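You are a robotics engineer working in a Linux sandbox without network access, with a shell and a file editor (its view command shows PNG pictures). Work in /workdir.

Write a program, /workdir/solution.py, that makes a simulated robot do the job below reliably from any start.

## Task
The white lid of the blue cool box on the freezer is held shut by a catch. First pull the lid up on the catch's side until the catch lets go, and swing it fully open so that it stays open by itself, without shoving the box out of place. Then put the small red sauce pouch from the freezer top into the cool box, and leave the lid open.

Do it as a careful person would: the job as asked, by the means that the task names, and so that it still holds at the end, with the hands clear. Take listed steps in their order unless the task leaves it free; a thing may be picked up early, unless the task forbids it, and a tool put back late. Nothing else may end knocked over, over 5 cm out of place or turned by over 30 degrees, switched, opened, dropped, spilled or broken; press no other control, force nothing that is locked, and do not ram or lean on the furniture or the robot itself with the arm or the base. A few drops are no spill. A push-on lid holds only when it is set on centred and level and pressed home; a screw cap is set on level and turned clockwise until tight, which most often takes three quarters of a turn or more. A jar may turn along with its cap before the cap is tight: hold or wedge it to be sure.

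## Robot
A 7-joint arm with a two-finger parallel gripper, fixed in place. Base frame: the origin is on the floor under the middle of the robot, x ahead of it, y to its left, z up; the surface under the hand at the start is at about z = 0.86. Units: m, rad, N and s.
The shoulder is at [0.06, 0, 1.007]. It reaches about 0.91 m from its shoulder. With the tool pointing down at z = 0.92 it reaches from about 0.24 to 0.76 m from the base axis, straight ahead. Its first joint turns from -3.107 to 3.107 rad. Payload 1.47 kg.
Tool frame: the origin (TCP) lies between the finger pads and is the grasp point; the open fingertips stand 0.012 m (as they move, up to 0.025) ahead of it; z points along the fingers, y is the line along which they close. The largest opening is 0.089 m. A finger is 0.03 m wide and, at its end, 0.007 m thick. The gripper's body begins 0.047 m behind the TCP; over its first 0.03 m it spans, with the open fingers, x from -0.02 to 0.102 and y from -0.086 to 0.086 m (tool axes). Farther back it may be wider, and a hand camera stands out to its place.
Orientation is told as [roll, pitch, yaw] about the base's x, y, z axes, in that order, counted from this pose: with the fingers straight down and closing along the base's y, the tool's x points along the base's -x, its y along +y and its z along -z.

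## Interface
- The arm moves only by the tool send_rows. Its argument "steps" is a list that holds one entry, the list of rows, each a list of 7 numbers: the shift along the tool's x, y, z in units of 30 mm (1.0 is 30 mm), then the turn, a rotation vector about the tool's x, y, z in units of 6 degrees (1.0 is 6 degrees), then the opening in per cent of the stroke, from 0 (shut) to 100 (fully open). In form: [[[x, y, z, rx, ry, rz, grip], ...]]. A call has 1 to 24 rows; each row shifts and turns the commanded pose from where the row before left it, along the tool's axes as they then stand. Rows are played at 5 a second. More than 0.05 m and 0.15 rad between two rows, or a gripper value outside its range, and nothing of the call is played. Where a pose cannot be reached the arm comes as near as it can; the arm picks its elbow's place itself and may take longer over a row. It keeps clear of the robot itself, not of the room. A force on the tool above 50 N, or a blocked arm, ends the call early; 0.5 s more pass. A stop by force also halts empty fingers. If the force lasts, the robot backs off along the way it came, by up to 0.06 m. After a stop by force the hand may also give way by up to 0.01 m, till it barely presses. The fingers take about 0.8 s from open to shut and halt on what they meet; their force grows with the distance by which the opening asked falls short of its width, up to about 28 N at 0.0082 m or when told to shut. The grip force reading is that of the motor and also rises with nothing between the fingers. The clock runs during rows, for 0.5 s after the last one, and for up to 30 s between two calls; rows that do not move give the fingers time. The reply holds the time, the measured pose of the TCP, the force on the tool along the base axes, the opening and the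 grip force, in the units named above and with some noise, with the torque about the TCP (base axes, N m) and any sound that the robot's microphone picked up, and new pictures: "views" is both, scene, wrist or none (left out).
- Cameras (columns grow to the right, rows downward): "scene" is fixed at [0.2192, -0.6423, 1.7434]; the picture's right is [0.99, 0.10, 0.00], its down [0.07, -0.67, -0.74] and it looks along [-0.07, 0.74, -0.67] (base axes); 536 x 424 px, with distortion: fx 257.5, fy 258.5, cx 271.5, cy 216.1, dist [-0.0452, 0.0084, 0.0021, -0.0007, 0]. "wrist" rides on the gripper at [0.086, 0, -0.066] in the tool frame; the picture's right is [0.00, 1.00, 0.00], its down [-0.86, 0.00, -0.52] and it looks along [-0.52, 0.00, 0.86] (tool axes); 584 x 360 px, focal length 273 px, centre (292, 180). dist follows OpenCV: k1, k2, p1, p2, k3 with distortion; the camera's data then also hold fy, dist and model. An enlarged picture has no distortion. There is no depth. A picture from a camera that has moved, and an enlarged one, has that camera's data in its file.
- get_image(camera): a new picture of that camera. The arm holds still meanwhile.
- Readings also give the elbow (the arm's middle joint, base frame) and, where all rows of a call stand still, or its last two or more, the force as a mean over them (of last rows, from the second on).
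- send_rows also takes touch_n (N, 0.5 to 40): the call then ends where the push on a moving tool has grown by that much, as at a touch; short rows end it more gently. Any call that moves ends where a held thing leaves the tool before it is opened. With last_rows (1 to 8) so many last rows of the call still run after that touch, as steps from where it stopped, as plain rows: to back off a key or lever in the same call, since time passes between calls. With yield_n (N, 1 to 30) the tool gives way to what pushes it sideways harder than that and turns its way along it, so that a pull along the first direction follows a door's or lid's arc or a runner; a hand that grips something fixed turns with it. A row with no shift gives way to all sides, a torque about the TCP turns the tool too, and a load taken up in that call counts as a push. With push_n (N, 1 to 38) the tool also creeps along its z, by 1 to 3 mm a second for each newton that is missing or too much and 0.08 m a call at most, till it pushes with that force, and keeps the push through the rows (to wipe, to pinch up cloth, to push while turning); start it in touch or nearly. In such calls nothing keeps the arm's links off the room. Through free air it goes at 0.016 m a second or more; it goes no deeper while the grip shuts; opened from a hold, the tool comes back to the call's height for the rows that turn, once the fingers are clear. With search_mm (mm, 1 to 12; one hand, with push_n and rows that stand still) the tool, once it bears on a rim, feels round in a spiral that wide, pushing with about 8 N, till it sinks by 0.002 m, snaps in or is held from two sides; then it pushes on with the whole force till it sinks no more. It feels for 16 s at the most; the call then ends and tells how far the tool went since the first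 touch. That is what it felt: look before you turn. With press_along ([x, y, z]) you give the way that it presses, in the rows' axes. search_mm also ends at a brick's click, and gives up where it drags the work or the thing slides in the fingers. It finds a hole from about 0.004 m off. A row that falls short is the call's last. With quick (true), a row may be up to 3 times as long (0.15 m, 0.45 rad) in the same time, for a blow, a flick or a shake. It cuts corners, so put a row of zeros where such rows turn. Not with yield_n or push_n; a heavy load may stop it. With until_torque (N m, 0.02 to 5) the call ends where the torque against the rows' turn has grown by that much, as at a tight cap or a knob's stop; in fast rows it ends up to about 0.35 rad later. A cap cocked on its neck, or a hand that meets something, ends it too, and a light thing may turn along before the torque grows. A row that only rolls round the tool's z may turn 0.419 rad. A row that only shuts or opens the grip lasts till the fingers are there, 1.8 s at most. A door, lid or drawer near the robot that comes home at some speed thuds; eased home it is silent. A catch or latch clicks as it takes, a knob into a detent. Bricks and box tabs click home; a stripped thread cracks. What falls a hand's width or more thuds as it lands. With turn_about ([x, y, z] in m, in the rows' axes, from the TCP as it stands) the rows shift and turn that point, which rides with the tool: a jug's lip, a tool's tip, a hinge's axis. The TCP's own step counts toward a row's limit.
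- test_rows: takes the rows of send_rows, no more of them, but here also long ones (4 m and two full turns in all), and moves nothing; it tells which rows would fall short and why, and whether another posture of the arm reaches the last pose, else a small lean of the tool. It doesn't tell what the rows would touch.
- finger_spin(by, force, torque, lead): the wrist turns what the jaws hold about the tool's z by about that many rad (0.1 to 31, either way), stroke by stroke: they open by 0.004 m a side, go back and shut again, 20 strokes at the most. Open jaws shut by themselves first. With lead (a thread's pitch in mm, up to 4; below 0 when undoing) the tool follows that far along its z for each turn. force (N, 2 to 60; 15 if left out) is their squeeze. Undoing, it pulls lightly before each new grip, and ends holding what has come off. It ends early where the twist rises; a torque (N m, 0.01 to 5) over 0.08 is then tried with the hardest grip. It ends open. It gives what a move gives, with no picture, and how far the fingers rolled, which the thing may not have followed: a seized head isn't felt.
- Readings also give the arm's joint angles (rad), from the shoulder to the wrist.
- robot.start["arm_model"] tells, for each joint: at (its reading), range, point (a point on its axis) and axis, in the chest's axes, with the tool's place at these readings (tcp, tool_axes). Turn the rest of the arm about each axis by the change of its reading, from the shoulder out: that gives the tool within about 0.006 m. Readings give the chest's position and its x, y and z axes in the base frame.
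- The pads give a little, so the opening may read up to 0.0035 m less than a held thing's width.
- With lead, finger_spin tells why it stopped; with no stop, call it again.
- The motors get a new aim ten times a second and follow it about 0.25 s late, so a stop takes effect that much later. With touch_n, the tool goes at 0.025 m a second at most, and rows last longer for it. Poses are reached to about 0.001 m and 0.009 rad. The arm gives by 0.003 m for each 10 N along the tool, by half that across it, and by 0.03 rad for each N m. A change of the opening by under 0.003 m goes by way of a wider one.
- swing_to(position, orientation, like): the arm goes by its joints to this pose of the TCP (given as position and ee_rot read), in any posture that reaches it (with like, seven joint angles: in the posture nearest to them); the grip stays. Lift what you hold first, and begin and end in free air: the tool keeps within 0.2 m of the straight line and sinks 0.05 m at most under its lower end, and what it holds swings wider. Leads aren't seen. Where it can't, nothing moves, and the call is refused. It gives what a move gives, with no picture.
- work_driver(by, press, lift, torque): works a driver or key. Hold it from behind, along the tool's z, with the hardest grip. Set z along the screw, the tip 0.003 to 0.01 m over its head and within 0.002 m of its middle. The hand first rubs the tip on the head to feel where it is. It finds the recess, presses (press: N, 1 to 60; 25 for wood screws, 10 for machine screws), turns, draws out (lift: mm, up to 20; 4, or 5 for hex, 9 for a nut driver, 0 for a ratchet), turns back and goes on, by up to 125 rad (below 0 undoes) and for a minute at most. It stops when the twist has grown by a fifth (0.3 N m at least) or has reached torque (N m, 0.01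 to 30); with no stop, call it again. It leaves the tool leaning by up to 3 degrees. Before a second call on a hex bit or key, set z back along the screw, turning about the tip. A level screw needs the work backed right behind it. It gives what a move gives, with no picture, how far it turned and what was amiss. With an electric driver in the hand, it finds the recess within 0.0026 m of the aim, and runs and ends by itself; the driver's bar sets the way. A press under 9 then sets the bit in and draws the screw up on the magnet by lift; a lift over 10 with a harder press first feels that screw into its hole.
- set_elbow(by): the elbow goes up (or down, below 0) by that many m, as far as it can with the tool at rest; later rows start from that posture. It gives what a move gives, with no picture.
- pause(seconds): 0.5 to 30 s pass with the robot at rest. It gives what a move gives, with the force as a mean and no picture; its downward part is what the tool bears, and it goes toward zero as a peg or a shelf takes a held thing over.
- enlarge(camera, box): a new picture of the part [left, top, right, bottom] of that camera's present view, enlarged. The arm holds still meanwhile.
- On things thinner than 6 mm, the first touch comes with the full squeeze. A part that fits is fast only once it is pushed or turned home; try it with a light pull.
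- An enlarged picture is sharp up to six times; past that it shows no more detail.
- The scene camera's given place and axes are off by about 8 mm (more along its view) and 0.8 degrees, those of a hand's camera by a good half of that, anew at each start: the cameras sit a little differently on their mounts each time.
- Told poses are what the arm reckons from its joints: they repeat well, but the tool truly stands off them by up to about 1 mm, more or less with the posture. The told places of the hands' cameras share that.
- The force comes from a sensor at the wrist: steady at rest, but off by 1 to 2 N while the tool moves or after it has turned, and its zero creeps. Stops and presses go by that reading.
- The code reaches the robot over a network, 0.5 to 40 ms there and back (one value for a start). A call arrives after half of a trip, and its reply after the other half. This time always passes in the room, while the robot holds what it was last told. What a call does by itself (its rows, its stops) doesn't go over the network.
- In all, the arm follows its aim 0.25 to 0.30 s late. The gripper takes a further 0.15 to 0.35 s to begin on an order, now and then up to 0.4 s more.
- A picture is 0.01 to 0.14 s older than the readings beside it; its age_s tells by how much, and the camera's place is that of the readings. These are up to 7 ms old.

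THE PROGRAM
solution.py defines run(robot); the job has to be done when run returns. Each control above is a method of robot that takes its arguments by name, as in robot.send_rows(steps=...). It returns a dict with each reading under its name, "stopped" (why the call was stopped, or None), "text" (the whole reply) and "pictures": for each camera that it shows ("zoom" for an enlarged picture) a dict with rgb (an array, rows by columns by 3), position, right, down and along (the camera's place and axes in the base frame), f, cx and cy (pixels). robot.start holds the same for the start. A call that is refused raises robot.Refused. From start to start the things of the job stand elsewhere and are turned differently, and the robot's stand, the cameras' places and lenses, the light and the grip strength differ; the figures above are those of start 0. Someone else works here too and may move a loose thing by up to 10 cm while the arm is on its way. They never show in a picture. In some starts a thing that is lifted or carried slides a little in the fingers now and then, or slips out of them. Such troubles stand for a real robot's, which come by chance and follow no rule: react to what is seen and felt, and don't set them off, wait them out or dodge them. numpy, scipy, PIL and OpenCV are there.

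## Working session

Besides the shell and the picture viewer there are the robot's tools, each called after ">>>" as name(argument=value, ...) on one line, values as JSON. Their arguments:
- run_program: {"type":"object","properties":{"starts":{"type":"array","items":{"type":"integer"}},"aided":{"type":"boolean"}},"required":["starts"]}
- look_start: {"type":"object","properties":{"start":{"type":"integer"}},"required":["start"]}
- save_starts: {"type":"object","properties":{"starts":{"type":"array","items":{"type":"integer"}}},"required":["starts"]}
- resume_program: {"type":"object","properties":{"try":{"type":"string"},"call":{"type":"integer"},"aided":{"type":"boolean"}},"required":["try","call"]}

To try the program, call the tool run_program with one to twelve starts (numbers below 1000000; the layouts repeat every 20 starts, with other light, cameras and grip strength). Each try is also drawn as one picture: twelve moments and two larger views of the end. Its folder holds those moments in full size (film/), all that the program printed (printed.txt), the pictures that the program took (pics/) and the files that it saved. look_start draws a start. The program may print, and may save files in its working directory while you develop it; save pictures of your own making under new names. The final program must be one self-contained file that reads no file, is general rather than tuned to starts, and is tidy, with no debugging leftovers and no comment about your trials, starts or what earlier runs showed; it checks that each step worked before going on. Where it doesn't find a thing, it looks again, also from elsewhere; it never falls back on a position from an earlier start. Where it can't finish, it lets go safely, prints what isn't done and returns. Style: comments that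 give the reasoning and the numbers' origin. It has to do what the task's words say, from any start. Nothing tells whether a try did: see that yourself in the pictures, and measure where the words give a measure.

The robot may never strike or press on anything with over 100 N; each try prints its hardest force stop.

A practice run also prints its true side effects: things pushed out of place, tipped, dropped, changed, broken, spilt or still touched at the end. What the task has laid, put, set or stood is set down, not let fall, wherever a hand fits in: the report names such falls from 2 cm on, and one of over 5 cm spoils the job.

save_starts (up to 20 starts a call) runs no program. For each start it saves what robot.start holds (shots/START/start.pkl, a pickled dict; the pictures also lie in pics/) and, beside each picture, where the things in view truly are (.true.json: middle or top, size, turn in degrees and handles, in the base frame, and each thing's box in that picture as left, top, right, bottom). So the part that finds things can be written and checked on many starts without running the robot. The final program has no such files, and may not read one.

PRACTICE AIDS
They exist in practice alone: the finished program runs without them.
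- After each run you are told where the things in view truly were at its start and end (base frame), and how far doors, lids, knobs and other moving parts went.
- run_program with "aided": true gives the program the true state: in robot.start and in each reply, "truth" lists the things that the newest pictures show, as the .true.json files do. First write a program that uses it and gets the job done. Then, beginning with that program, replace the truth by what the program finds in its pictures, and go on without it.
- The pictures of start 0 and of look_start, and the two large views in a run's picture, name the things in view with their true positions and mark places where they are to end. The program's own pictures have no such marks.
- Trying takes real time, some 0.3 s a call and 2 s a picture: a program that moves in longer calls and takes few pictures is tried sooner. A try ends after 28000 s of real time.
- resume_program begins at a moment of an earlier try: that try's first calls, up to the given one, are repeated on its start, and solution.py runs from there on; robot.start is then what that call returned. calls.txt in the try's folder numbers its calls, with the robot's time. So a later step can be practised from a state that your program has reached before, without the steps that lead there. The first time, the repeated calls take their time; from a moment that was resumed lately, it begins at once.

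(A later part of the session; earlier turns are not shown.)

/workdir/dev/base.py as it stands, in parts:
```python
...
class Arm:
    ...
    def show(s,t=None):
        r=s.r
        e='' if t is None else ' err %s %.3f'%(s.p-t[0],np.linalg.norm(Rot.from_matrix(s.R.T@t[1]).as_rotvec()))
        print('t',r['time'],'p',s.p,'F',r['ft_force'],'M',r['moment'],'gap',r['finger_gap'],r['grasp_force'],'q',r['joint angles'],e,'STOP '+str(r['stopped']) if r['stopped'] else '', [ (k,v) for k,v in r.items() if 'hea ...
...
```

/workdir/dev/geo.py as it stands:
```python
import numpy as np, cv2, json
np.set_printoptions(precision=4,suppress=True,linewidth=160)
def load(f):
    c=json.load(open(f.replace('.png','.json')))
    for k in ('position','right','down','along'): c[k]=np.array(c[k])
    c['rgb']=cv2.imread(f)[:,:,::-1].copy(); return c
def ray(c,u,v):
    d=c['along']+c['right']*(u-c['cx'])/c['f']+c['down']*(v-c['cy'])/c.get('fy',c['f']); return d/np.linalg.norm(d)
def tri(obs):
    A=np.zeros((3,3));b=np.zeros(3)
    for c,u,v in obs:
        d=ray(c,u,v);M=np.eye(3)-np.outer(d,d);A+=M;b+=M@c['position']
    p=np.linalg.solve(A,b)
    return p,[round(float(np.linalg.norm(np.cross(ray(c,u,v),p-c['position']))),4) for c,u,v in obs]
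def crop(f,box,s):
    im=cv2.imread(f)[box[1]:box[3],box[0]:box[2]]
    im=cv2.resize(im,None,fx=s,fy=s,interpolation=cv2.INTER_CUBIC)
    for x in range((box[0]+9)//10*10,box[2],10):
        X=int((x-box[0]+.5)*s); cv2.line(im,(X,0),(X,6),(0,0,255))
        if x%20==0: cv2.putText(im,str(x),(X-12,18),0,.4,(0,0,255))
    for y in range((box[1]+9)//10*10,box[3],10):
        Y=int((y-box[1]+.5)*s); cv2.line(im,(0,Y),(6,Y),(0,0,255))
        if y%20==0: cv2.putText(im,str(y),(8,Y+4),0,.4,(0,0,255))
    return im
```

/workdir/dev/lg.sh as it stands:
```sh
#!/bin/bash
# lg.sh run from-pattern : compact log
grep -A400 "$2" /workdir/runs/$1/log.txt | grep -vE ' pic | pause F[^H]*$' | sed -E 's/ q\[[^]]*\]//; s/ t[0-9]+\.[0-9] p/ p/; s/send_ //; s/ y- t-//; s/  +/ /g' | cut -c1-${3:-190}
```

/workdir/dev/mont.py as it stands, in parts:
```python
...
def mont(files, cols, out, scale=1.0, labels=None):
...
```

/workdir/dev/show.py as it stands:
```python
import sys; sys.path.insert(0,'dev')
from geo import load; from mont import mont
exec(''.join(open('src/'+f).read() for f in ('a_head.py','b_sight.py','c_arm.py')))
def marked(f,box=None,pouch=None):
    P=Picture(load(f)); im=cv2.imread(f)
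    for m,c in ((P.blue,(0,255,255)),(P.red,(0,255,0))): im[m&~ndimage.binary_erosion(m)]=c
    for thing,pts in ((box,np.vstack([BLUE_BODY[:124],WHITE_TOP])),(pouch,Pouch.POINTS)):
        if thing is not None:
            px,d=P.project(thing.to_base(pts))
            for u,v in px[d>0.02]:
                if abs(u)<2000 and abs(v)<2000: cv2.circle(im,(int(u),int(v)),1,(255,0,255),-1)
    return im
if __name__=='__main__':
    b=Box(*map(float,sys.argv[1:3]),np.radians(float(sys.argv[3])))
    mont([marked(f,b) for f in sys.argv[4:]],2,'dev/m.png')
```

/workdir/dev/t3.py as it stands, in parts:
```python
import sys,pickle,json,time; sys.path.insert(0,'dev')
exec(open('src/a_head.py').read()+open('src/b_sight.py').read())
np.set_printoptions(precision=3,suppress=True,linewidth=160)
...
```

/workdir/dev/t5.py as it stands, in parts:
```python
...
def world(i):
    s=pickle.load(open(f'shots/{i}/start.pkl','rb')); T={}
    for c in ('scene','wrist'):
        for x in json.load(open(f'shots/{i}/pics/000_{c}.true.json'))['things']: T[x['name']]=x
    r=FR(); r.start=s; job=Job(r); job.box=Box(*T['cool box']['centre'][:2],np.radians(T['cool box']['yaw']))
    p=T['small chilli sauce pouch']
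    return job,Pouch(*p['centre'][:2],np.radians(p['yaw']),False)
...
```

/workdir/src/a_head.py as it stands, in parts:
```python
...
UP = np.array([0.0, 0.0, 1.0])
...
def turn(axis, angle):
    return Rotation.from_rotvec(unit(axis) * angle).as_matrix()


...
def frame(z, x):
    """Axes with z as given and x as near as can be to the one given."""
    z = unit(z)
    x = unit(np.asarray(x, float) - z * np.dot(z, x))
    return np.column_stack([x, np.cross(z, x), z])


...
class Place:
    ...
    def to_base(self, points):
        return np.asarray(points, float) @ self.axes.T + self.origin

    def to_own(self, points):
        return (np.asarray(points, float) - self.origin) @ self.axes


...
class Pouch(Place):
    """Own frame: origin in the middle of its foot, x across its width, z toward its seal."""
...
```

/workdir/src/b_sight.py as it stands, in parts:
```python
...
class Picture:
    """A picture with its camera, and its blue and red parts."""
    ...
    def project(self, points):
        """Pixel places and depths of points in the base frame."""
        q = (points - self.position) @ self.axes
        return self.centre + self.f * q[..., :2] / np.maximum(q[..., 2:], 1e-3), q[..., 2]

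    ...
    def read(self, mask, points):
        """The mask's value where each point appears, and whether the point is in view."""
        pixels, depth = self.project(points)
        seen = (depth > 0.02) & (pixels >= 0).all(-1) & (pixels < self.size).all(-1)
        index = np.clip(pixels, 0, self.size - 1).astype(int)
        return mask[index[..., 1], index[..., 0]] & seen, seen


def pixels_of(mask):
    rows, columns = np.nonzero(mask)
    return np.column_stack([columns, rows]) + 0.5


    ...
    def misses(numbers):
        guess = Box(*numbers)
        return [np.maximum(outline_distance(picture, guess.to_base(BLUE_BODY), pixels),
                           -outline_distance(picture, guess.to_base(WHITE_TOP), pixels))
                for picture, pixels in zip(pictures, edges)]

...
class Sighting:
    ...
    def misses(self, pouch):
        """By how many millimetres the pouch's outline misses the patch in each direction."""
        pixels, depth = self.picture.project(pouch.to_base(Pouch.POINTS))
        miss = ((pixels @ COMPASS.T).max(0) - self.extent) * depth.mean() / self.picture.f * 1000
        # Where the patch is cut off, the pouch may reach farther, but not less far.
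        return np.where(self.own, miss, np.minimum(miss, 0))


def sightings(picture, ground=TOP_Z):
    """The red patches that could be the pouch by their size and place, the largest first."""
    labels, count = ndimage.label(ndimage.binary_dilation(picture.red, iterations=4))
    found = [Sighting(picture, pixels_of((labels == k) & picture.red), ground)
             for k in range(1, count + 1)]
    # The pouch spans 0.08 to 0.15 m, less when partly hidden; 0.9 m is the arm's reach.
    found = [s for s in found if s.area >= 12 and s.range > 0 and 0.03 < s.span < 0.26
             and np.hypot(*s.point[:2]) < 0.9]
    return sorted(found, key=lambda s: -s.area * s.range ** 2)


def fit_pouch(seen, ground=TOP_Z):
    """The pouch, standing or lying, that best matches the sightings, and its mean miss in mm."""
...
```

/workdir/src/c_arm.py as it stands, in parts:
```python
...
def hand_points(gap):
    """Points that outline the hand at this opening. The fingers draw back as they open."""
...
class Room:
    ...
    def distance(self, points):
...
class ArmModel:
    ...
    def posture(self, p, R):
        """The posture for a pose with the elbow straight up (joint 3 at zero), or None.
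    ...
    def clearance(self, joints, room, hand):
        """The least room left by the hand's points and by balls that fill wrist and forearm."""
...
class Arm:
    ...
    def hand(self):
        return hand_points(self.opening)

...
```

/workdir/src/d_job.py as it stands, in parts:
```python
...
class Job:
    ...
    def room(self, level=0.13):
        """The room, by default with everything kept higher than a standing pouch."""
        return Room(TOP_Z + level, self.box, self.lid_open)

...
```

```bash
cd /workdir; echo == 25; dev/lg.sh 011_start25 find_pouch | tail -16; for s in 26 28; do echo == $s; dev/lg.sh 011_start$s open_lid 150 | grep -vE 'swing'; done
```

```text
== 25
>> fit_pouch (0.1s) [0.518 0.249] 185.5 ERR [ 7.2 -3.2 1.5] lying False miss 1.6 n=1
 #52 p[0.52 0.225 1.003] F[0.5, 0.2, 0.1] gap 0.0499 pouch [0.511, 0.252, 0.92] y4.0 t0
 #53 p[0.518 0.249 0.947] F[0.0, 0.1, 0.3] gap 0.0499 pouch [0.511, 0.252, 0.92] y4.0 t0
 #54 p[0.518 0.249 0.948] F[0.1, -0.4, 0.9] gap 0.0047 pouch [0.512, 0.255, 0.919] INHAND [-5. 5. 29.]
>> take_pouch (0.3s) 
>> plan_carry (0.1s) 
 #55 p[0.448 0.236 1.293] F[-0.1, -0.1, -0.9] gap 0.0023 pouch [0.452, 0.243, 1.262] INHAND [-5. 3. 32.]
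 #56 p[0.446 0.428 1.294] F[0.2, 0.3, -1.1] gap 0.0023 pouch [0.45, 0.435, 1.261] INHAND [-5. 3. 33.]
 #57 p[0.446 0.427 1.028] F[0.0, 0.2, -1.5] gap 0.0021 pouch [0.442, 0.428, 0.995] INHAND [-4. -1. 34.]
 #58 p[0.446 0.428 0.981] F[0.2, 0.2, 0.1] gap 0.0021 pouch [0.442, 0.428, 0.947] INHAND [-4. -0. 34.] STOP stopped in row 18: the force on the tool changed by as much 
 #59 pause F[0.15, 0.12, -0.05] pouch [0.442, 0.427, 0.947] INHAND [-4. 1. 34.]
 #62 pause F[0.05, 0.11, -0.06] pouch [0.442, 0.428, 0.947] INHAND [-4. -0. 34.]
 #63 pause F[0.14, 0.13, -0.06] pouch [0.442, 0.427, 0.947] INHAND [-4. 1. 34.]
 #65 p[0.446 0.427 0.98 ] F[0.1, 0.0, -0.3] gap 0.0400 pouch [0.444, 0.431, 0.947]
 #66 p[0.445 0.428 1.291] F[0.3, 0.2, -1.8] gap 0.0395 pouch [0.427, 0.442, 1.246]
>> put_pouch (0.2s) True
== 26
>> open_lid (0.3s) 
 #46 p[ 0.254 -0.408 1.262] F[-0.3, -0.1, 0.4] gap 0.0889 pouch [0.128, -0.397, 0.92] y24.0 t0
>> fit_pouch (0.1s) [ 0.128 -0.394] 24.9 ERR [0. 2.5 0.9] lying False miss 0.2 n=1
>> fit_pouch (0.1s) [ 0.127 -0.394] 25.2 ERR [-1.2 2.9 1.2] lying False miss 2.0 n=1
>> find_pouch (0.2s) None
 #58 p[ 0.127 -0.394 1.068] F[-0.2, 0.7, -0.1] gap 0.0499 pouch [0.128, -0.397, 0.92] y24.0 t0
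>> fit_pouch (0.1s) [ 0.126 -0.398] 28.6 ERR [-1.8 -1.4 4.6] lying False miss 1.2 n=1
 #61 p[ 0.126 -0.398 1.008] F[-0.5, 0.8, 0.3] gap 0.0499 pouch [0.128, -0.397, 0.92] y24.0 t0
>> fit_pouch (0.1s) [ 0.127 -0.398] 209.0 ERR [-1.5 -0.9 5. ] lying False miss 0.9 n=1
 #64 p[ 0.126 -0.398 1.008] F[-0.2, 0.8, 0.5] gap 0.0499 pouch [0.128, -0.397, 0.92] y24.0 t0
 #65 p[ 0.127 -0.398 0.948] F[0.0, 0.0, -0.2] gap 0.0499 pouch [0.128, -0.397, 0.92] y24.0 t0
 #66 p[ 0.127 -0.398 0.948] F[-0.2, 0.1, -0.2] gap 0.0060 pouch [0.128, -0.396, 0.922] INHAND [-2. 1. 26.]
>> take_pouch (0.3s) 
>> plan_carry (0.1s) 
 #67 p[ 0.357 -0.291 1.293] F[0.4, -0.2, -1.8] gap 0.0052 pouch [0.363, -0.29, 1.267] INHAND [-2. 1. 26.]
 #68 p[ 0.535 -0.106 1.293] F[0.0, -0.4, -1.7] gap 0.0057 pouch [0.54, -0.106, 1.268] INHAND [-1. 2. 26.]
 #69 p[ 0.535 -0.107 1.028] F[0.0, -0.2, -1.6] gap 0.0052 pouch [0.534, -0.104, 1.002] INHAND [-1. 3. 26.]
 #70 p[ 0.535 -0.106 0.974] F[0.2, -0.2, -0.5] gap 0.0052 pouch [0.533, -0.104, 0.948] INHAND [-0. 3. 26.] STOP stopped in row 21: the force on the to
 #71 pause F[0.12, -0.15, -0.24] pouch [0.533, -0.104, 0.948] INHAND [-1. 3. 26.]
 #74 pause F[0.04, -0.14, -0.26] pouch [0.533, -0.104, 0.948] INHAND [-0. 3. 26.]
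 #75 pause F[0.03, -0.19, -0.21] pouch [0.533, -0.104, 0.948] INHAND [-1. 3. 26.]
 #77 p[ 0.535 -0.107 0.973] F[0.0, 0.1, 0.0] gap 0.0400 pouch [0.534, -0.104, 0.947]
 #78 p[ 0.534 -0.108 1.291] F[0.3, -0.6, -0.2] gap 0.0400 pouch [0.534, -0.104, 0.947]
>> put_pouch (0.2s) True
== 28
>> open_lid (0.3s) 
 #44 p[ 0.417 -0.16 1.262] F[-0.7, 3.8, 0.7] gap 0.0887 pouch [0.485, -0.157, 0.92] y33.0 t0
>> fit_pouch (0.1s) [ 0.482 -0.17 ] 37.8 ERR [ -3.3 -13. 4.8] lying False miss 2.9 n=1
>> fit_pouch (0.1s) [ 0.491 -0.152] 34.7 ERR [5.9 4.6 1.7] lying False miss 1.1 n=1
>> find_pouch (0.2s) None
 #53 p[ 0.491 -0.153 1.068] F[2.2, 2.6, 2.5] gap 0.0496 pouch [0.485, -0.157, 0.92] y33.0 t0
>> fit_pouch (0.1s) [ 0.495 -0.149] 24.4 ERR [ 9.8 7.6 -8.6] lying False miss 4.6 n=1
 #56 p[ 0.494 -0.149 1.008] F[2.2, 3.3, 2.5] gap 0.0496 pouch [0.485, -0.157, 0.92] y33.0 t0
>> fit_pouch (0.1s) [ 0.507 -0.143] 27.1 ERR [21.9 14.2 -5.9] lying False miss 10.7 n=1
 #59 p[ 0.494 -0.149 1.068] F[2.0, 2.5, 2.1] gap 0.0496 pouch [0.485, -0.157, 0.92] y33.0 t0
>> take_pouch (0.3s) None
 #60 p[ 0.494 -0.149 1.068] F[2.1, 2.7, 2.5] gap 0.0887 pouch [0.485, -0.157, 0.92] y33.0 t0
>> fit_pouch (0.1s) [ 0.491 -0.151] 34.0 ERR [6.3 6. 1. ] lying False miss 1.0 n=1
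>> find_pouch (0.1s) None
 #67 p[ 0.491 -0.151 1.068] F[1.9, 3.0, 2.3] gap 0.0496 pouch [0.485, -0.157, 0.92] y33.0 t0
>> fit_pouch (0.1s) [ 0.492 -0.149] 31.1 ERR [ 6.6 8.4 -1.9] lying False miss 4.7 n=1
 #70 p[ 0.492 -0.148 1.008] F[2.1, 2.7, 2.2] gap 0.0496 pouch [0.485, -0.157, 0.92] y33.0 t0
>> fit_pouch (0.1s) [ 0.496 -0.147] 28.6 ERR [11.3 10.2 -4.4] lying False miss 5.6 n=1
 #73 p[ 0.496 -0.146 1.008] F[2.2, 2.8, 2.3] gap 0.0496 pouch [0.485, -0.157, 0.92] y33.0 t0
 #74 p[ 0.497 -0.147 0.948] F[-0.1, -0.1, -0.2] gap 0.0496 pouch [0.485, -0.157, 0.92] y33.0 t0
 #75 p[ 0.497 -0.147 0.948] F[-0.1, -0.1, 0.0] gap 0.0044 pouch [0.484, -0.154, 0.922] INHAND [-14. 0. 26.]
>> take_pouch (0.3s) 
>> plan_carry (0.0s) 
 #76 p[0.436 0.036 1.292] F[-0.6, 0.3, -2.0] gap 0.0032 pouch [0.427, 0.032, 1.264] INHAND [-15. -2. 26.]
 #77 p[0.432 0.228 1.293] F[-0.7, 0.4, -1.6] gap 0.0032 pouch [0.423, 0.225, 1.264] INHAND [-15. -2. 26.]
 #78 p[0.433 0.228 1.029] F[0.3, 0.1, -1.4] gap 0.0027 pouch [0.419, 0.222, 1.002] INHAND [-15. -2. 27.]
 #79 p[0.433 0.228 0.974] F[0.2, 0.1, 0.5] gap 0.0027 pouch [0.42, 0.222, 0.947] INHAND [-14. -2. 27.] STOP stopped in row 21: the force on the tool c
 #80 pause F[0.12, -0.08, 0.56] pouch [0.42, 0.222, 0.947] INHAND [-14. -2. 27.]
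 #83 pause F[0.08, -0.14, 0.5] pouch [0.42, 0.222, 0.947] INHAND [-14. -2. 27.]
 #84 pause F[-0.01, -0.14, 0.48] pouch [0.42, 0.222, 0.947] INHAND [-14. -2. 27.]
 #86 p[0.432 0.228 0.974] F[0.1, -0.1, 0.2] gap 0.0399 pouch [0.42, 0.222, 0.947]
 #87 p[0.432 0.229 1.292] F[-0.7, 0.2, -0.2] gap 0.0399 pouch [0.42, 0.222, 0.947]
>> put_pouch (0.2s) True
```

```bash
cd /workdir; for s in 22 23 24 27 29 30 31; do echo == $s; grep -E 'INHAND' runs/011_start$s/log.txt | grep send | sed -E 's/.*gap/gap/; s/ q\[[^]]*\]//; s/ y- t-//' | cut -c1-90; grep -B2 put_pouch runs/011_start$s/log.txt | head -2|  sed -E 's/ q\[[^]]*\]//; s/F\[[^]]*\]//' | cut -c1-120; done
```

```text
== 22
gap 0.0048 pouch [0.3, -0.426, 0.922] INHAND [ 1.  1. 26.]
gap 0.0044 pouch [0.391, -0.238, 1.268] INHAND [ 1. -0. 26.]
gap 0.0044 pouch [0.511, -0.114, 1.268] INHAND [ 1.  1. 26.]
gap 0.0048 pouch [0.506, -0.112, 1.003] INHAND [ 1. -0. 26.]
gap 0.0048 pouch [0.506, -0.112, 0.948] INHAND [-0.  0. 25.] STOP stopped in row 21: the f
 #72 send_ t120.1 p[ 0.506 -0.112  0.973]  gap 0.0400 pouch [0.506, -0.11, 0.947] y- t-
 #73 send_ t123.4 p[ 0.504 -0.113  1.292]  gap 0.0400 pouch [0.506, -0.11, 0.947] y- t-
== 23
gap 0.0047 pouch [0.478, -0.277, 0.922] INHAND [ 1. -0. 26.]
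gap 0.0050 pouch [0.417, 0.014, 1.255] INHAND [ 2.  1. 26.]
gap 0.0050 pouch [0.41, 0.304, 1.269] INHAND [ 1.  0. 25.]
gap 0.0050 pouch [0.406, 0.301, 1.004] INHAND [ 1. -0. 25.]
gap 0.0050 pouch [0.406, 0.3, 0.948] INHAND [ 2.  0. 24.] STOP stopped in row 21: the forc
 #65 send_ t106.3 p[0.406 0.303 0.972]  gap 0.0400 pouch [0.398, 0.299, 0.947] y- t-
 #66 send_ t109.9 p[0.406 0.304 1.293]  gap 0.0400 pouch [0.398, 0.299, 0.947] y- t-
== 24
gap 0.0053 pouch [0.338, -0.431, 0.922] INHAND [ 2.  1. 26.]
gap 0.0020 pouch [0.421, -0.231, 1.231] INHAND [-11.   6.  63.]
gap 0.0020 pouch [0.587, -0.063, 1.231] INHAND [-11.   5.  64.]
gap 0.0017 pouch [0.576, -0.06, 0.966] INHAND [-13.   3.  63.]
gap 0.0017 pouch [0.578, -0.062, 0.948] INHAND [-11.   1.  65.] STOP stopped in row 8: the
 #64 send_ t104.4 p[ 0.57  -0.072  1.012]  gap 0.0399 pouch [0.58, -0.048, 0.947] y- t-
 #65 send_ t107.6 p[ 0.571 -0.071  1.292]  gap 0.0399 pouch [0.58, -0.048, 0.947] y- t-
== 27
gap 0.0048 pouch [0.401, -0.352, 0.922] INHAND [-1.  0. 26.]
gap 0.0044 pouch [0.453, -0.249, 1.268] INHAND [-1.  1. 26.]
gap 0.0048 pouch [0.545, -0.151, 1.268] INHAND [-0.  1. 26.]
gap 0.0048 pouch [0.541, -0.149, 1.003] INHAND [-1.  0. 26.]
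gap 0.0048 pouch [0.54, -0.15, 0.948] INHAND [-0.  1. 25.] STOP stopped in row 21: the for
 #67 send_ t111.3 p[ 0.541 -0.15   0.974]  gap 0.0400 pouch [0.542, -0.147, 0.947] y- t-
 #68 send_ t114.7 p[ 0.542 -0.15   1.293]  gap 0.0400 pouch [0.542, -0.147, 0.947] y- t-
== 29
gap 0.0043 pouch [0.576, -0.002, 0.922] INHAND [-2.  1. 26.]
gap 0.0041 pouch [0.494, 0.108, 1.266] INHAND [-2.  0. 27.]
gap 0.0041 pouch [0.491, 0.281, 1.266] INHAND [-2.  0. 27.]
gap 0.0036 pouch [0.487, 0.277, 1.001] INHAND [-2.  2. 27.]
gap 0.0036 pouch [0.487, 0.278, 0.948] INHAND [-2.  1. 27.] STOP stopped in row 20: the fo
 #61 send_ t100.0 p[0.488 0.28  0.975]  gap 0.0401 pouch [0.49, 0.273, 0.947] y- t-
 #62 send_ t103.4 p[0.487 0.279 1.293]  gap 0.0401 pouch [0.49, 0.274, 0.947] y- t-
== 30
gap 0.0034 pouch [0.476, -0.259, 0.922] INHAND [-7. -0. 26.]
gap 0.0030 pouch [0.44, 0.021, 1.253] INHAND [-7. -0. 27.]
gap 0.0030 pouch [0.433, 0.285, 1.268] INHAND [-7. -1. 26.]
gap 0.0027 pouch [0.429, 0.282, 1.003] INHAND [-7. -2. 26.]
gap 0.0030 pouch [0.429, 0.283, 0.948] INHAND [-8. -2. 26.] STOP stopped in row 21: the fo
 #61 send_ t98.9 p[0.434 0.277 0.974]  gap 0.0399 pouch [0.429, 0.286, 0.947] y- t-
 #62 send_ t102.2 p[0.434 0.278 1.292]  gap 0.0399 pouch [0.429, 0.286, 0.947] y- t-
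== 31
gap 0.0036 pouch [0.377, -0.216, 0.921] INHAND [-9.  1. 27.]
gap 0.0032 pouch [0.475, 0.05, 1.265] INHAND [-9.  1. 27.]
gap 0.0029 pouch [0.476, 0.28, 1.264] INHAND [-10.   1.  27.]
gap 0.0032 pouch [0.471, 0.277, 1.001] INHAND [-9.  1. 27.]
gap 0.0032 pouch [0.472, 0.277, 0.947] INHAND [-8.  1. 27.] STOP stopped in row 21: the fo
 #61 send_ t101.5 p[0.481 0.279 0.974]  gap 0.0401 pouch [0.472, 0.274, 0.947] y- t-
 #62 send_ t104.8 p[0.479 0.28  1.292]  gap 0.0401 pouch [0.472, 0.274, 0.947] y- t-
```

```bash
cd /workdir; ls runs/011_start28/pics/*wrist.png | tr '\n' ' '; python3 - <<'E'
import sys,glob; sys.path.insert(0,'dev')
exec(open('dev/show.py').read().split("if __name__")[0])
g=lambda s:sorted(glob.glob(f'runs/011_start{s}/pics/*wrist.png'))
po=Pouch(.485,-.157,np.radians(33),False)
ims=[cv2.imread(f) for f in (g(25)[-4],g(25)[-2],g(25)[-1],g(24)[-2])]+[marked(f,None,po) for f in g(28)[-8:-6]]
mont(ims,3,'dev/m.png',.75)
E
```

```text
runs/011_start28/pics/000_wrist.png runs/011_start28/pics/004_wrist.png runs/011_start28/pics/009_wrist.png runs/011_start28/pics/014_wrist.png runs/011_start28/pics/023_wrist.png runs/011_start28/pics/026_wrist.png runs/011_start28/pics/032_wrist.png runs/011_start28/pics/054_wrist.png runs/011_start28/pics/062_wrist.png runs/011_start28/pics/068_wrist.png runs/011_start28/pics/071_wrist.png runs/011_start28/pics/078_wrist.png runs/011_start28/pics/084_wrist.png runs/011_start28/pics/088_wrist.png runs/011_start28/pics/100_wrist.png runs/011_start28/pics/104_wrist.png runs/011_start28/pics/109_wrist.png 
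```

View /workdir/dev/m.png

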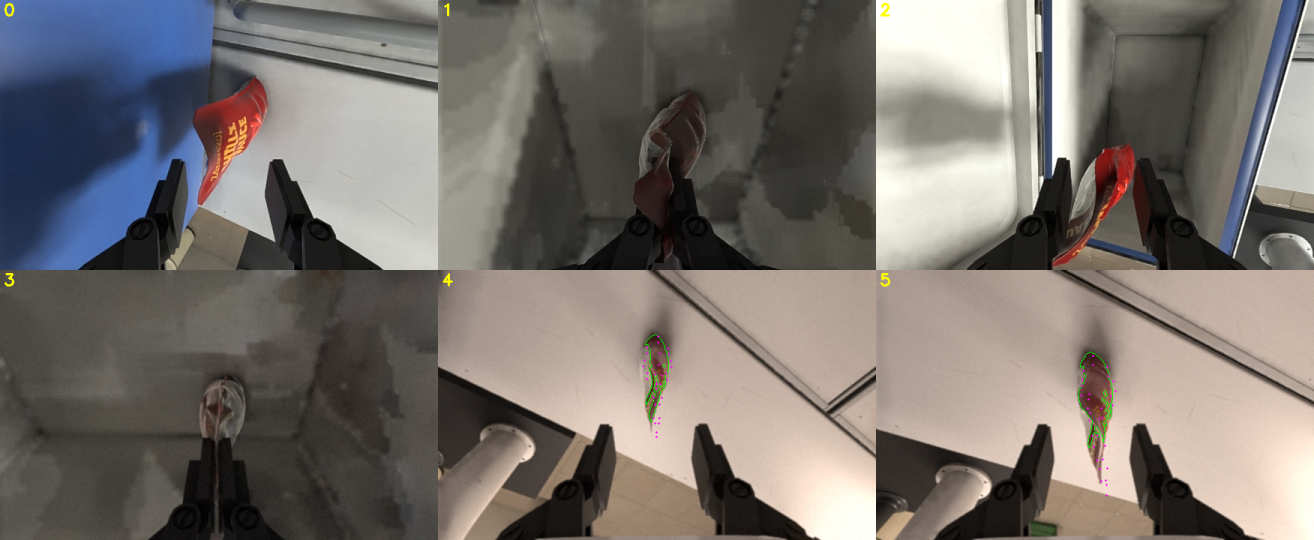

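```bash
cd /workdir; cat > dev/views.py <<'E'
"""(picture file, true pouch pose or None, centre) for all wrist pictures of aided runs"""
import glob,re,json,os,numpy as np
def views(run):
    out=[]
    files=sorted(f for f in glob.glob(f'runs/{run}/pics/*_wrist.png') if not f.endswith('000_wrist.png'))
    lines=[l for l in open(f'runs/{run}/log.txt')]
    k=0; gap=0.089; phase='box'
    for l in lines:
        m=re.search(r'gap ([\d.]+)',l)
        if m: gap=float(m[1])
        if '>> open_lid' in l: phase='find'
        if '>> take_pouch' in l and 'None' not in l: phase='carry'
        if '>> put_pouch' in l: phase='after'
        if ' pic wrist' in l:
            m=re.search(r'pouch (\[[^]]*\]) y(\S+) t(\S+)',l)
            out.append(dict(f=files[k],phase=phase,gap=gap,c=json.loads(m[1]) if m else None,yaw=float(m[2]) if m and m[2]!='-' else None)); k+=1
    return out
E
python3 - <<'E'
import sys,glob; sys.path.insert(0,'dev')
exec(open('dev/show.py').read().split("if __name__")[0]); from views import views
ims=[]
for s in (28,22,23,26,27,30):
    V=views(f'011_start{s}')
    for v in [[v for v in V if v['phase']=='find'][-1],[v for v in V if v['phase']=='carry'][-1],V[-1]]:
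        P=Picture(load(v['f'])); u,w=P.project(np.array(v['c']))[0].astype(int); h=100 if v['phase']!='after' else 50
        for im in (cv2.imread(v['f']),marked(v['f'])):
            im=cv2.copyMakeBorder(im,200,200,200,200,0); ims.append(cv2.resize(im[w+200-h:w+200+h,u+200-h:u+200+h],(200,200)))
mont(ims,6,'dev/m.png',1,labels=['']*99)
E
```

```text
(no output)
```

View /workdir/dev/m.png

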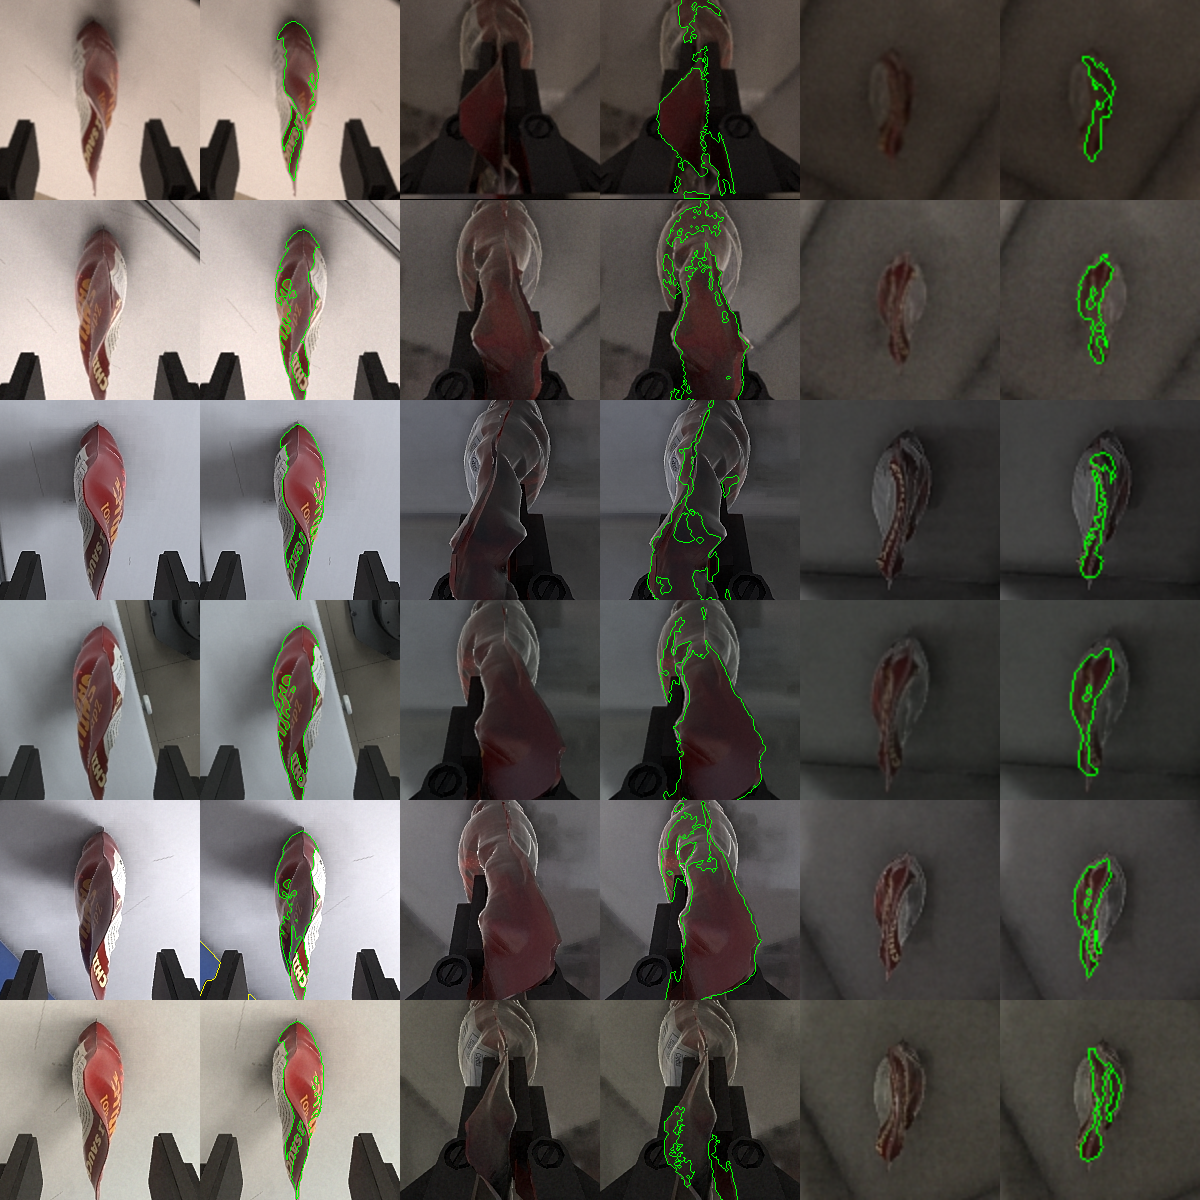

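```bash
cd /workdir; python3 - <<'E'
s=open('src/b_sight.py').read()
s=s.replace('''    labels, count = ndimage.label(ndimage.binary_dilation(picture.red, iterations=4))
''','''    # Glare and print cut the red into pieces; those within about 25 mm belong together.
    reach = round(0.012 * picture.f / max(picture.position[2] - ground, 0.15))
    labels, count = ndimage.label(ndimage.binary_dilation(picture.red, iterations=max(reach, 4)))
''')
open('src/b_sight.py','w').write(s)
E
cat > dev/t7.py <<'E'
import sys,glob; sys.path.insert(0,'dev')
exec(open('dev/show.py').read().split("if __name__")[0]); from views import views
np.set_printoptions(precision=0,suppress=True,linewidth=200)
for run in sorted(glob.glob('runs/01[01]_*')):
    run=run[5:]; V=[v for v in views(run) if v['phase']=='find' and v['yaw'] is not None]
    if not V: continue
    T=Pouch(*V[0]['c'][:2],np.radians(V[0]['yaw']),False); S=[]; out=''
    for v in V[:4]:
        s=sightings(Picture(load(v['f'])))
        if not s: out+=' none |'; continue
        S.append(s[0])
        for seen in ([S[-1]],S) if len(S)>1 else (S,):
            p,m=fit_pouch(seen); e=T.to_own(p.middle)[:2]*1000; dy=(np.degrees(p.numbers[2]-T.numbers[2])+90)%180-90
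            out+=' %3.0f %3.0f %3.0f°m%.1f%s'%(*e,dy,max(np.abs(x.misses(p)).mean() for x in seen),'L' if p.lying else '')
        out+=' |'
    print(run[-7:],out)
E
python3 dev/t7.py
```

```text
_start0   -8  -0   5°m3.1 |  -3   2   3°m1.3  -4   1   2°m3.5 |  -2   2   3°m1.6  -4   2   2°m3.6 |
_start1    6  -3   4°m3.0 |   5  -6   2°m1.0   5  -4   4°m3.4 |  14  -6  -1°m1.3   6  -5   3°m3.7 |  15  -7  -3°m0.5   7  -5   2°m4.0 |
start16    3   2   1°m4.0 |   2   5   2°m2.7   2   4   1°m4.2 |   2   6   3°m1.4   2   5   2°m4.4 |
start22    1   1   0°m2.0 |  -1   0   4°m1.7  -0   1   2°m2.1 |   1   1   5°m0.8   0   1   3°m2.3 |
start23   -1   3   3°m1.1 |   3   3   3°m2.1   0   3   2°m2.5 |   2   1  -2°m1.0   1   2   1°m2.4 |   0   1  -3°m1.5   1   2   1°m2.5 |
start24    3   4   4°m1.3 |   1  -1   5°m1.0   2   1   3°m2.0 |   2  -1   5°m0.8   2   1   4°m2.2 |
start25   12  -5  -3°m4.2 |   5  -5   3°m1.2   6  -5   3°m4.5 |   7  -4   2°m1.6   7  -5   2°m4.5 |
start26    1   2   1°m0.2 |   0   3   1°m2.0   0   3   1°m2.0 |  -2  -1   5°m1.2  -0   2   1°m2.1 |  -2  -0   5°m0.9  -1   1   2°m2.3 |
start27   -4   1   4°m3.6 |   1  -0   6°m1.4   0   1   4°m3.8 |   1   0   6°m1.2   0   1   5°m3.9 |
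start28    7   1   2°m1.1 |  12   1  -9°m4.6   8   2   0°m4.8 |  26   0  -6°m10.7   8   2  -0°m11.0 |   9   2   1°m1.0   8   2   0°m11.0 |
start29   -3   6   3°m2.3 |   3  -0  -2°m1.1  -0   3   3°m3.2 |   2  -0  -2°m0.7   1   2   1°m4.3 |
start30    5   4   0°m4.2 |   5   2  -1°m0.8   5   3  -0°m4.2 |   8   1  -2°m2.0   6   3  -1°m4.2 |
start31   -6  -0   4°m1.4 |  -9  -5   6°m1.3  -7  -2   4°m2.1 |  -8  -3   6°m0.8  -8  -3   5°m2.2 |
```

```bash
cd /workdir; python3 - <<'E'
import sys,glob; sys.path.insert(0,'dev')
exec(open('dev/show.py').read().split("if __name__")[0]); from views import views
np.set_printoptions(precision=0,suppress=True,linewidth=200)
T=Pouch(.485,-.157,np.radians(33),False)
for f in ('runs/011_start28/pics/071_wrist.png','runs/011_start28/pics/068_wrist.png','runs/011_start30/pics/'+views('011_start30')[-6]['f'].split('/')[-1]):
    P=Picture(load(f)); 
    for s in sightings(P): print(s.area,s.span,s.own.astype(int),s.misses(T))
    px=pixels_of(P.red); print(px.min(0),px.max(0))
im=marked('runs/011_start28/pics/071_wrist.png',None,T)[60:330,200:400]; im0=cv2.imread('runs/011_start28/pics/071_wrist.png')[60:330,200:400]
mont([im0,im],2,'dev/m.png',2)
E
```

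```text
3531 0.09102556023048307 [1 1 1 1 1 1 1 1 1 1 1 1 1 1 1 1 1 1 1 1 1 1 1 1] [ 2. 14. 26. 35. 42. 44. 42. 36. 29. 19.  7. -3. -3. -4. -5. -5. -4. -4. -3. -3. -2. -1.  1.  2.]
[270. 110.] [316. 238.]
1873 0.10625384394075808 [1 1 1 1 1 1 1 1 1 1 1 1 1 1 1 1 1 1 1 1 1 1 1 1] [ 3.  5. 13. 16. 18. 18. 17. 15. 12.  8.  3. -3.  2. -4. -5. -5. -4. -3. -2. -1.  0.  0.  2.  2.]
[276.  86.] [308. 202.]
525 0.0864422164454221 [1 1 1 1 1 1 1 1 1 1 1 1 1 1 1 1 1 1 1 1 1 1 1 1] [-76. -54. -27.  -3.  13.  27.  41.  51.  67.  92. 111. 122. 126. 119.  88.  51.   9. -22. -48. -73. -89. -97. -99. -90.]
[284. 128.] [314. 184.]
```

View /workdir/dev/m.png

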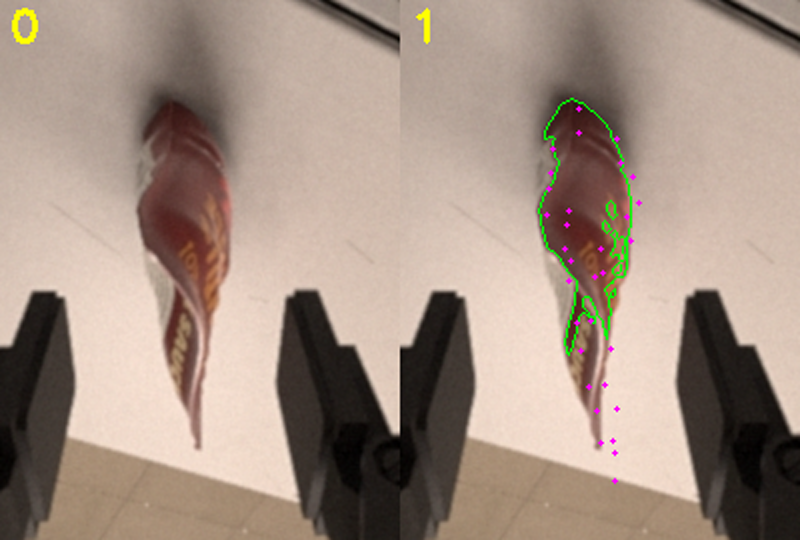

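```bash
cd /workdir; cat > dev/t8.py <<'E'
exec(open('dev/t5.py').read().split("if __name__")[0])
for i in (0,1,3,4,5,6,8,12,15,19):
    job,po=world(i); M=job.arm.model; job.lid_open=True; b=job.box; room=job.room(-1); hand=hand_points(0.089); out=[i]
    for z in (0.055,0.07):
        best=[]
        for x,y,yaw,lx,ly in product((-0.08,-0.04,0,0.04,0.08),(-0.03,0,0.03),range(-120,121,30),(-10,0,10),(-6,0,6)):
            R=b.axes@turn([0,1,0],np.radians(-lx))@turn([1,0,0],np.radians(ly))@turn(UP,np.radians(yaw))@frame(-UP,[1,0,0]); p=b.to_base([x,y,z])
            if room.distance(hand@R.T+p).min()<0.008: continue
            q=M.posture(p,R)
            if q is not None: best.append((M.clearance(q,room,hand),x,y,yaw,lx,ly))
        best.sort(reverse=True); out+=[z,np.array(best[0])*[1000,100,100,1,1,1],sum(c[0]>0.008 for c in best),len(best)]
    print(*out)
E
time python3 dev/t8.py
```

```text
0 0.055 [  3.23   4.     3.   -60.   -10.     0.  ] 0 237 0.07 [  8.17  -4.     0.   -60.   -10.    -6.  ] 4 237
1 0.055 [  9.24   4.     3.   -60.   -10.     0.  ] 3 238 0.07 [ 10.27   0.     0.    30.   -10.    -6.  ] 17 238
3 0.055 [ -0.33   4.     3.   -60.   -10.     0.  ] 0 235 0.07 [  8.99  -4.     3.   -60.   -10.     0.  ] 3 235
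4 0.055 [  2.31   4.     3.   -60.   -10.     0.  ] 0 237 0.07 [  7.66  -4.     0.    30.   -10.    -6.  ] 0 238
5 0.055 [ -7.47  -8.     0.    30.   -10.    -6.  ] 0 218 0.07 [  0.33  -4.     0.   -60.   -10.    -6.  ] 0 217
6 0.055 [ 10.08   0.     3.   -60.   -10.     0.  ] 11 238 0.07 [  12.02    4.      3.   -120.    -10.      0.  ] 10 238
8 0.055 [  9.41   4.     3.   -60.   -10.     0.  ] 3 237 0.07 [ 11.   0.   0. -30. -10.  -6.] 19 238
12 0.055 [  -5.96    4.      3.   -120.    -10.      0.  ] 0 235 0.07 [   5.41   -4.      0.   -120.    -10.     -6.  ] 0 235
15 0.055 [  2.06   0.     0.    30.   -10.    -6.  ] 0 238 0.07 [   5.64    0.      3.   -120.    -10.      0.  ] 0 238
19 0.055 [ 10.95   0.     0.   -30.   -10.    -6.  ] 7 238 0.07 [  12.12    4.      3.   -120.    -10.      0.  ] 16 238
real	0m12.174s
user	0m12.021s
sys	0m0.068s
```

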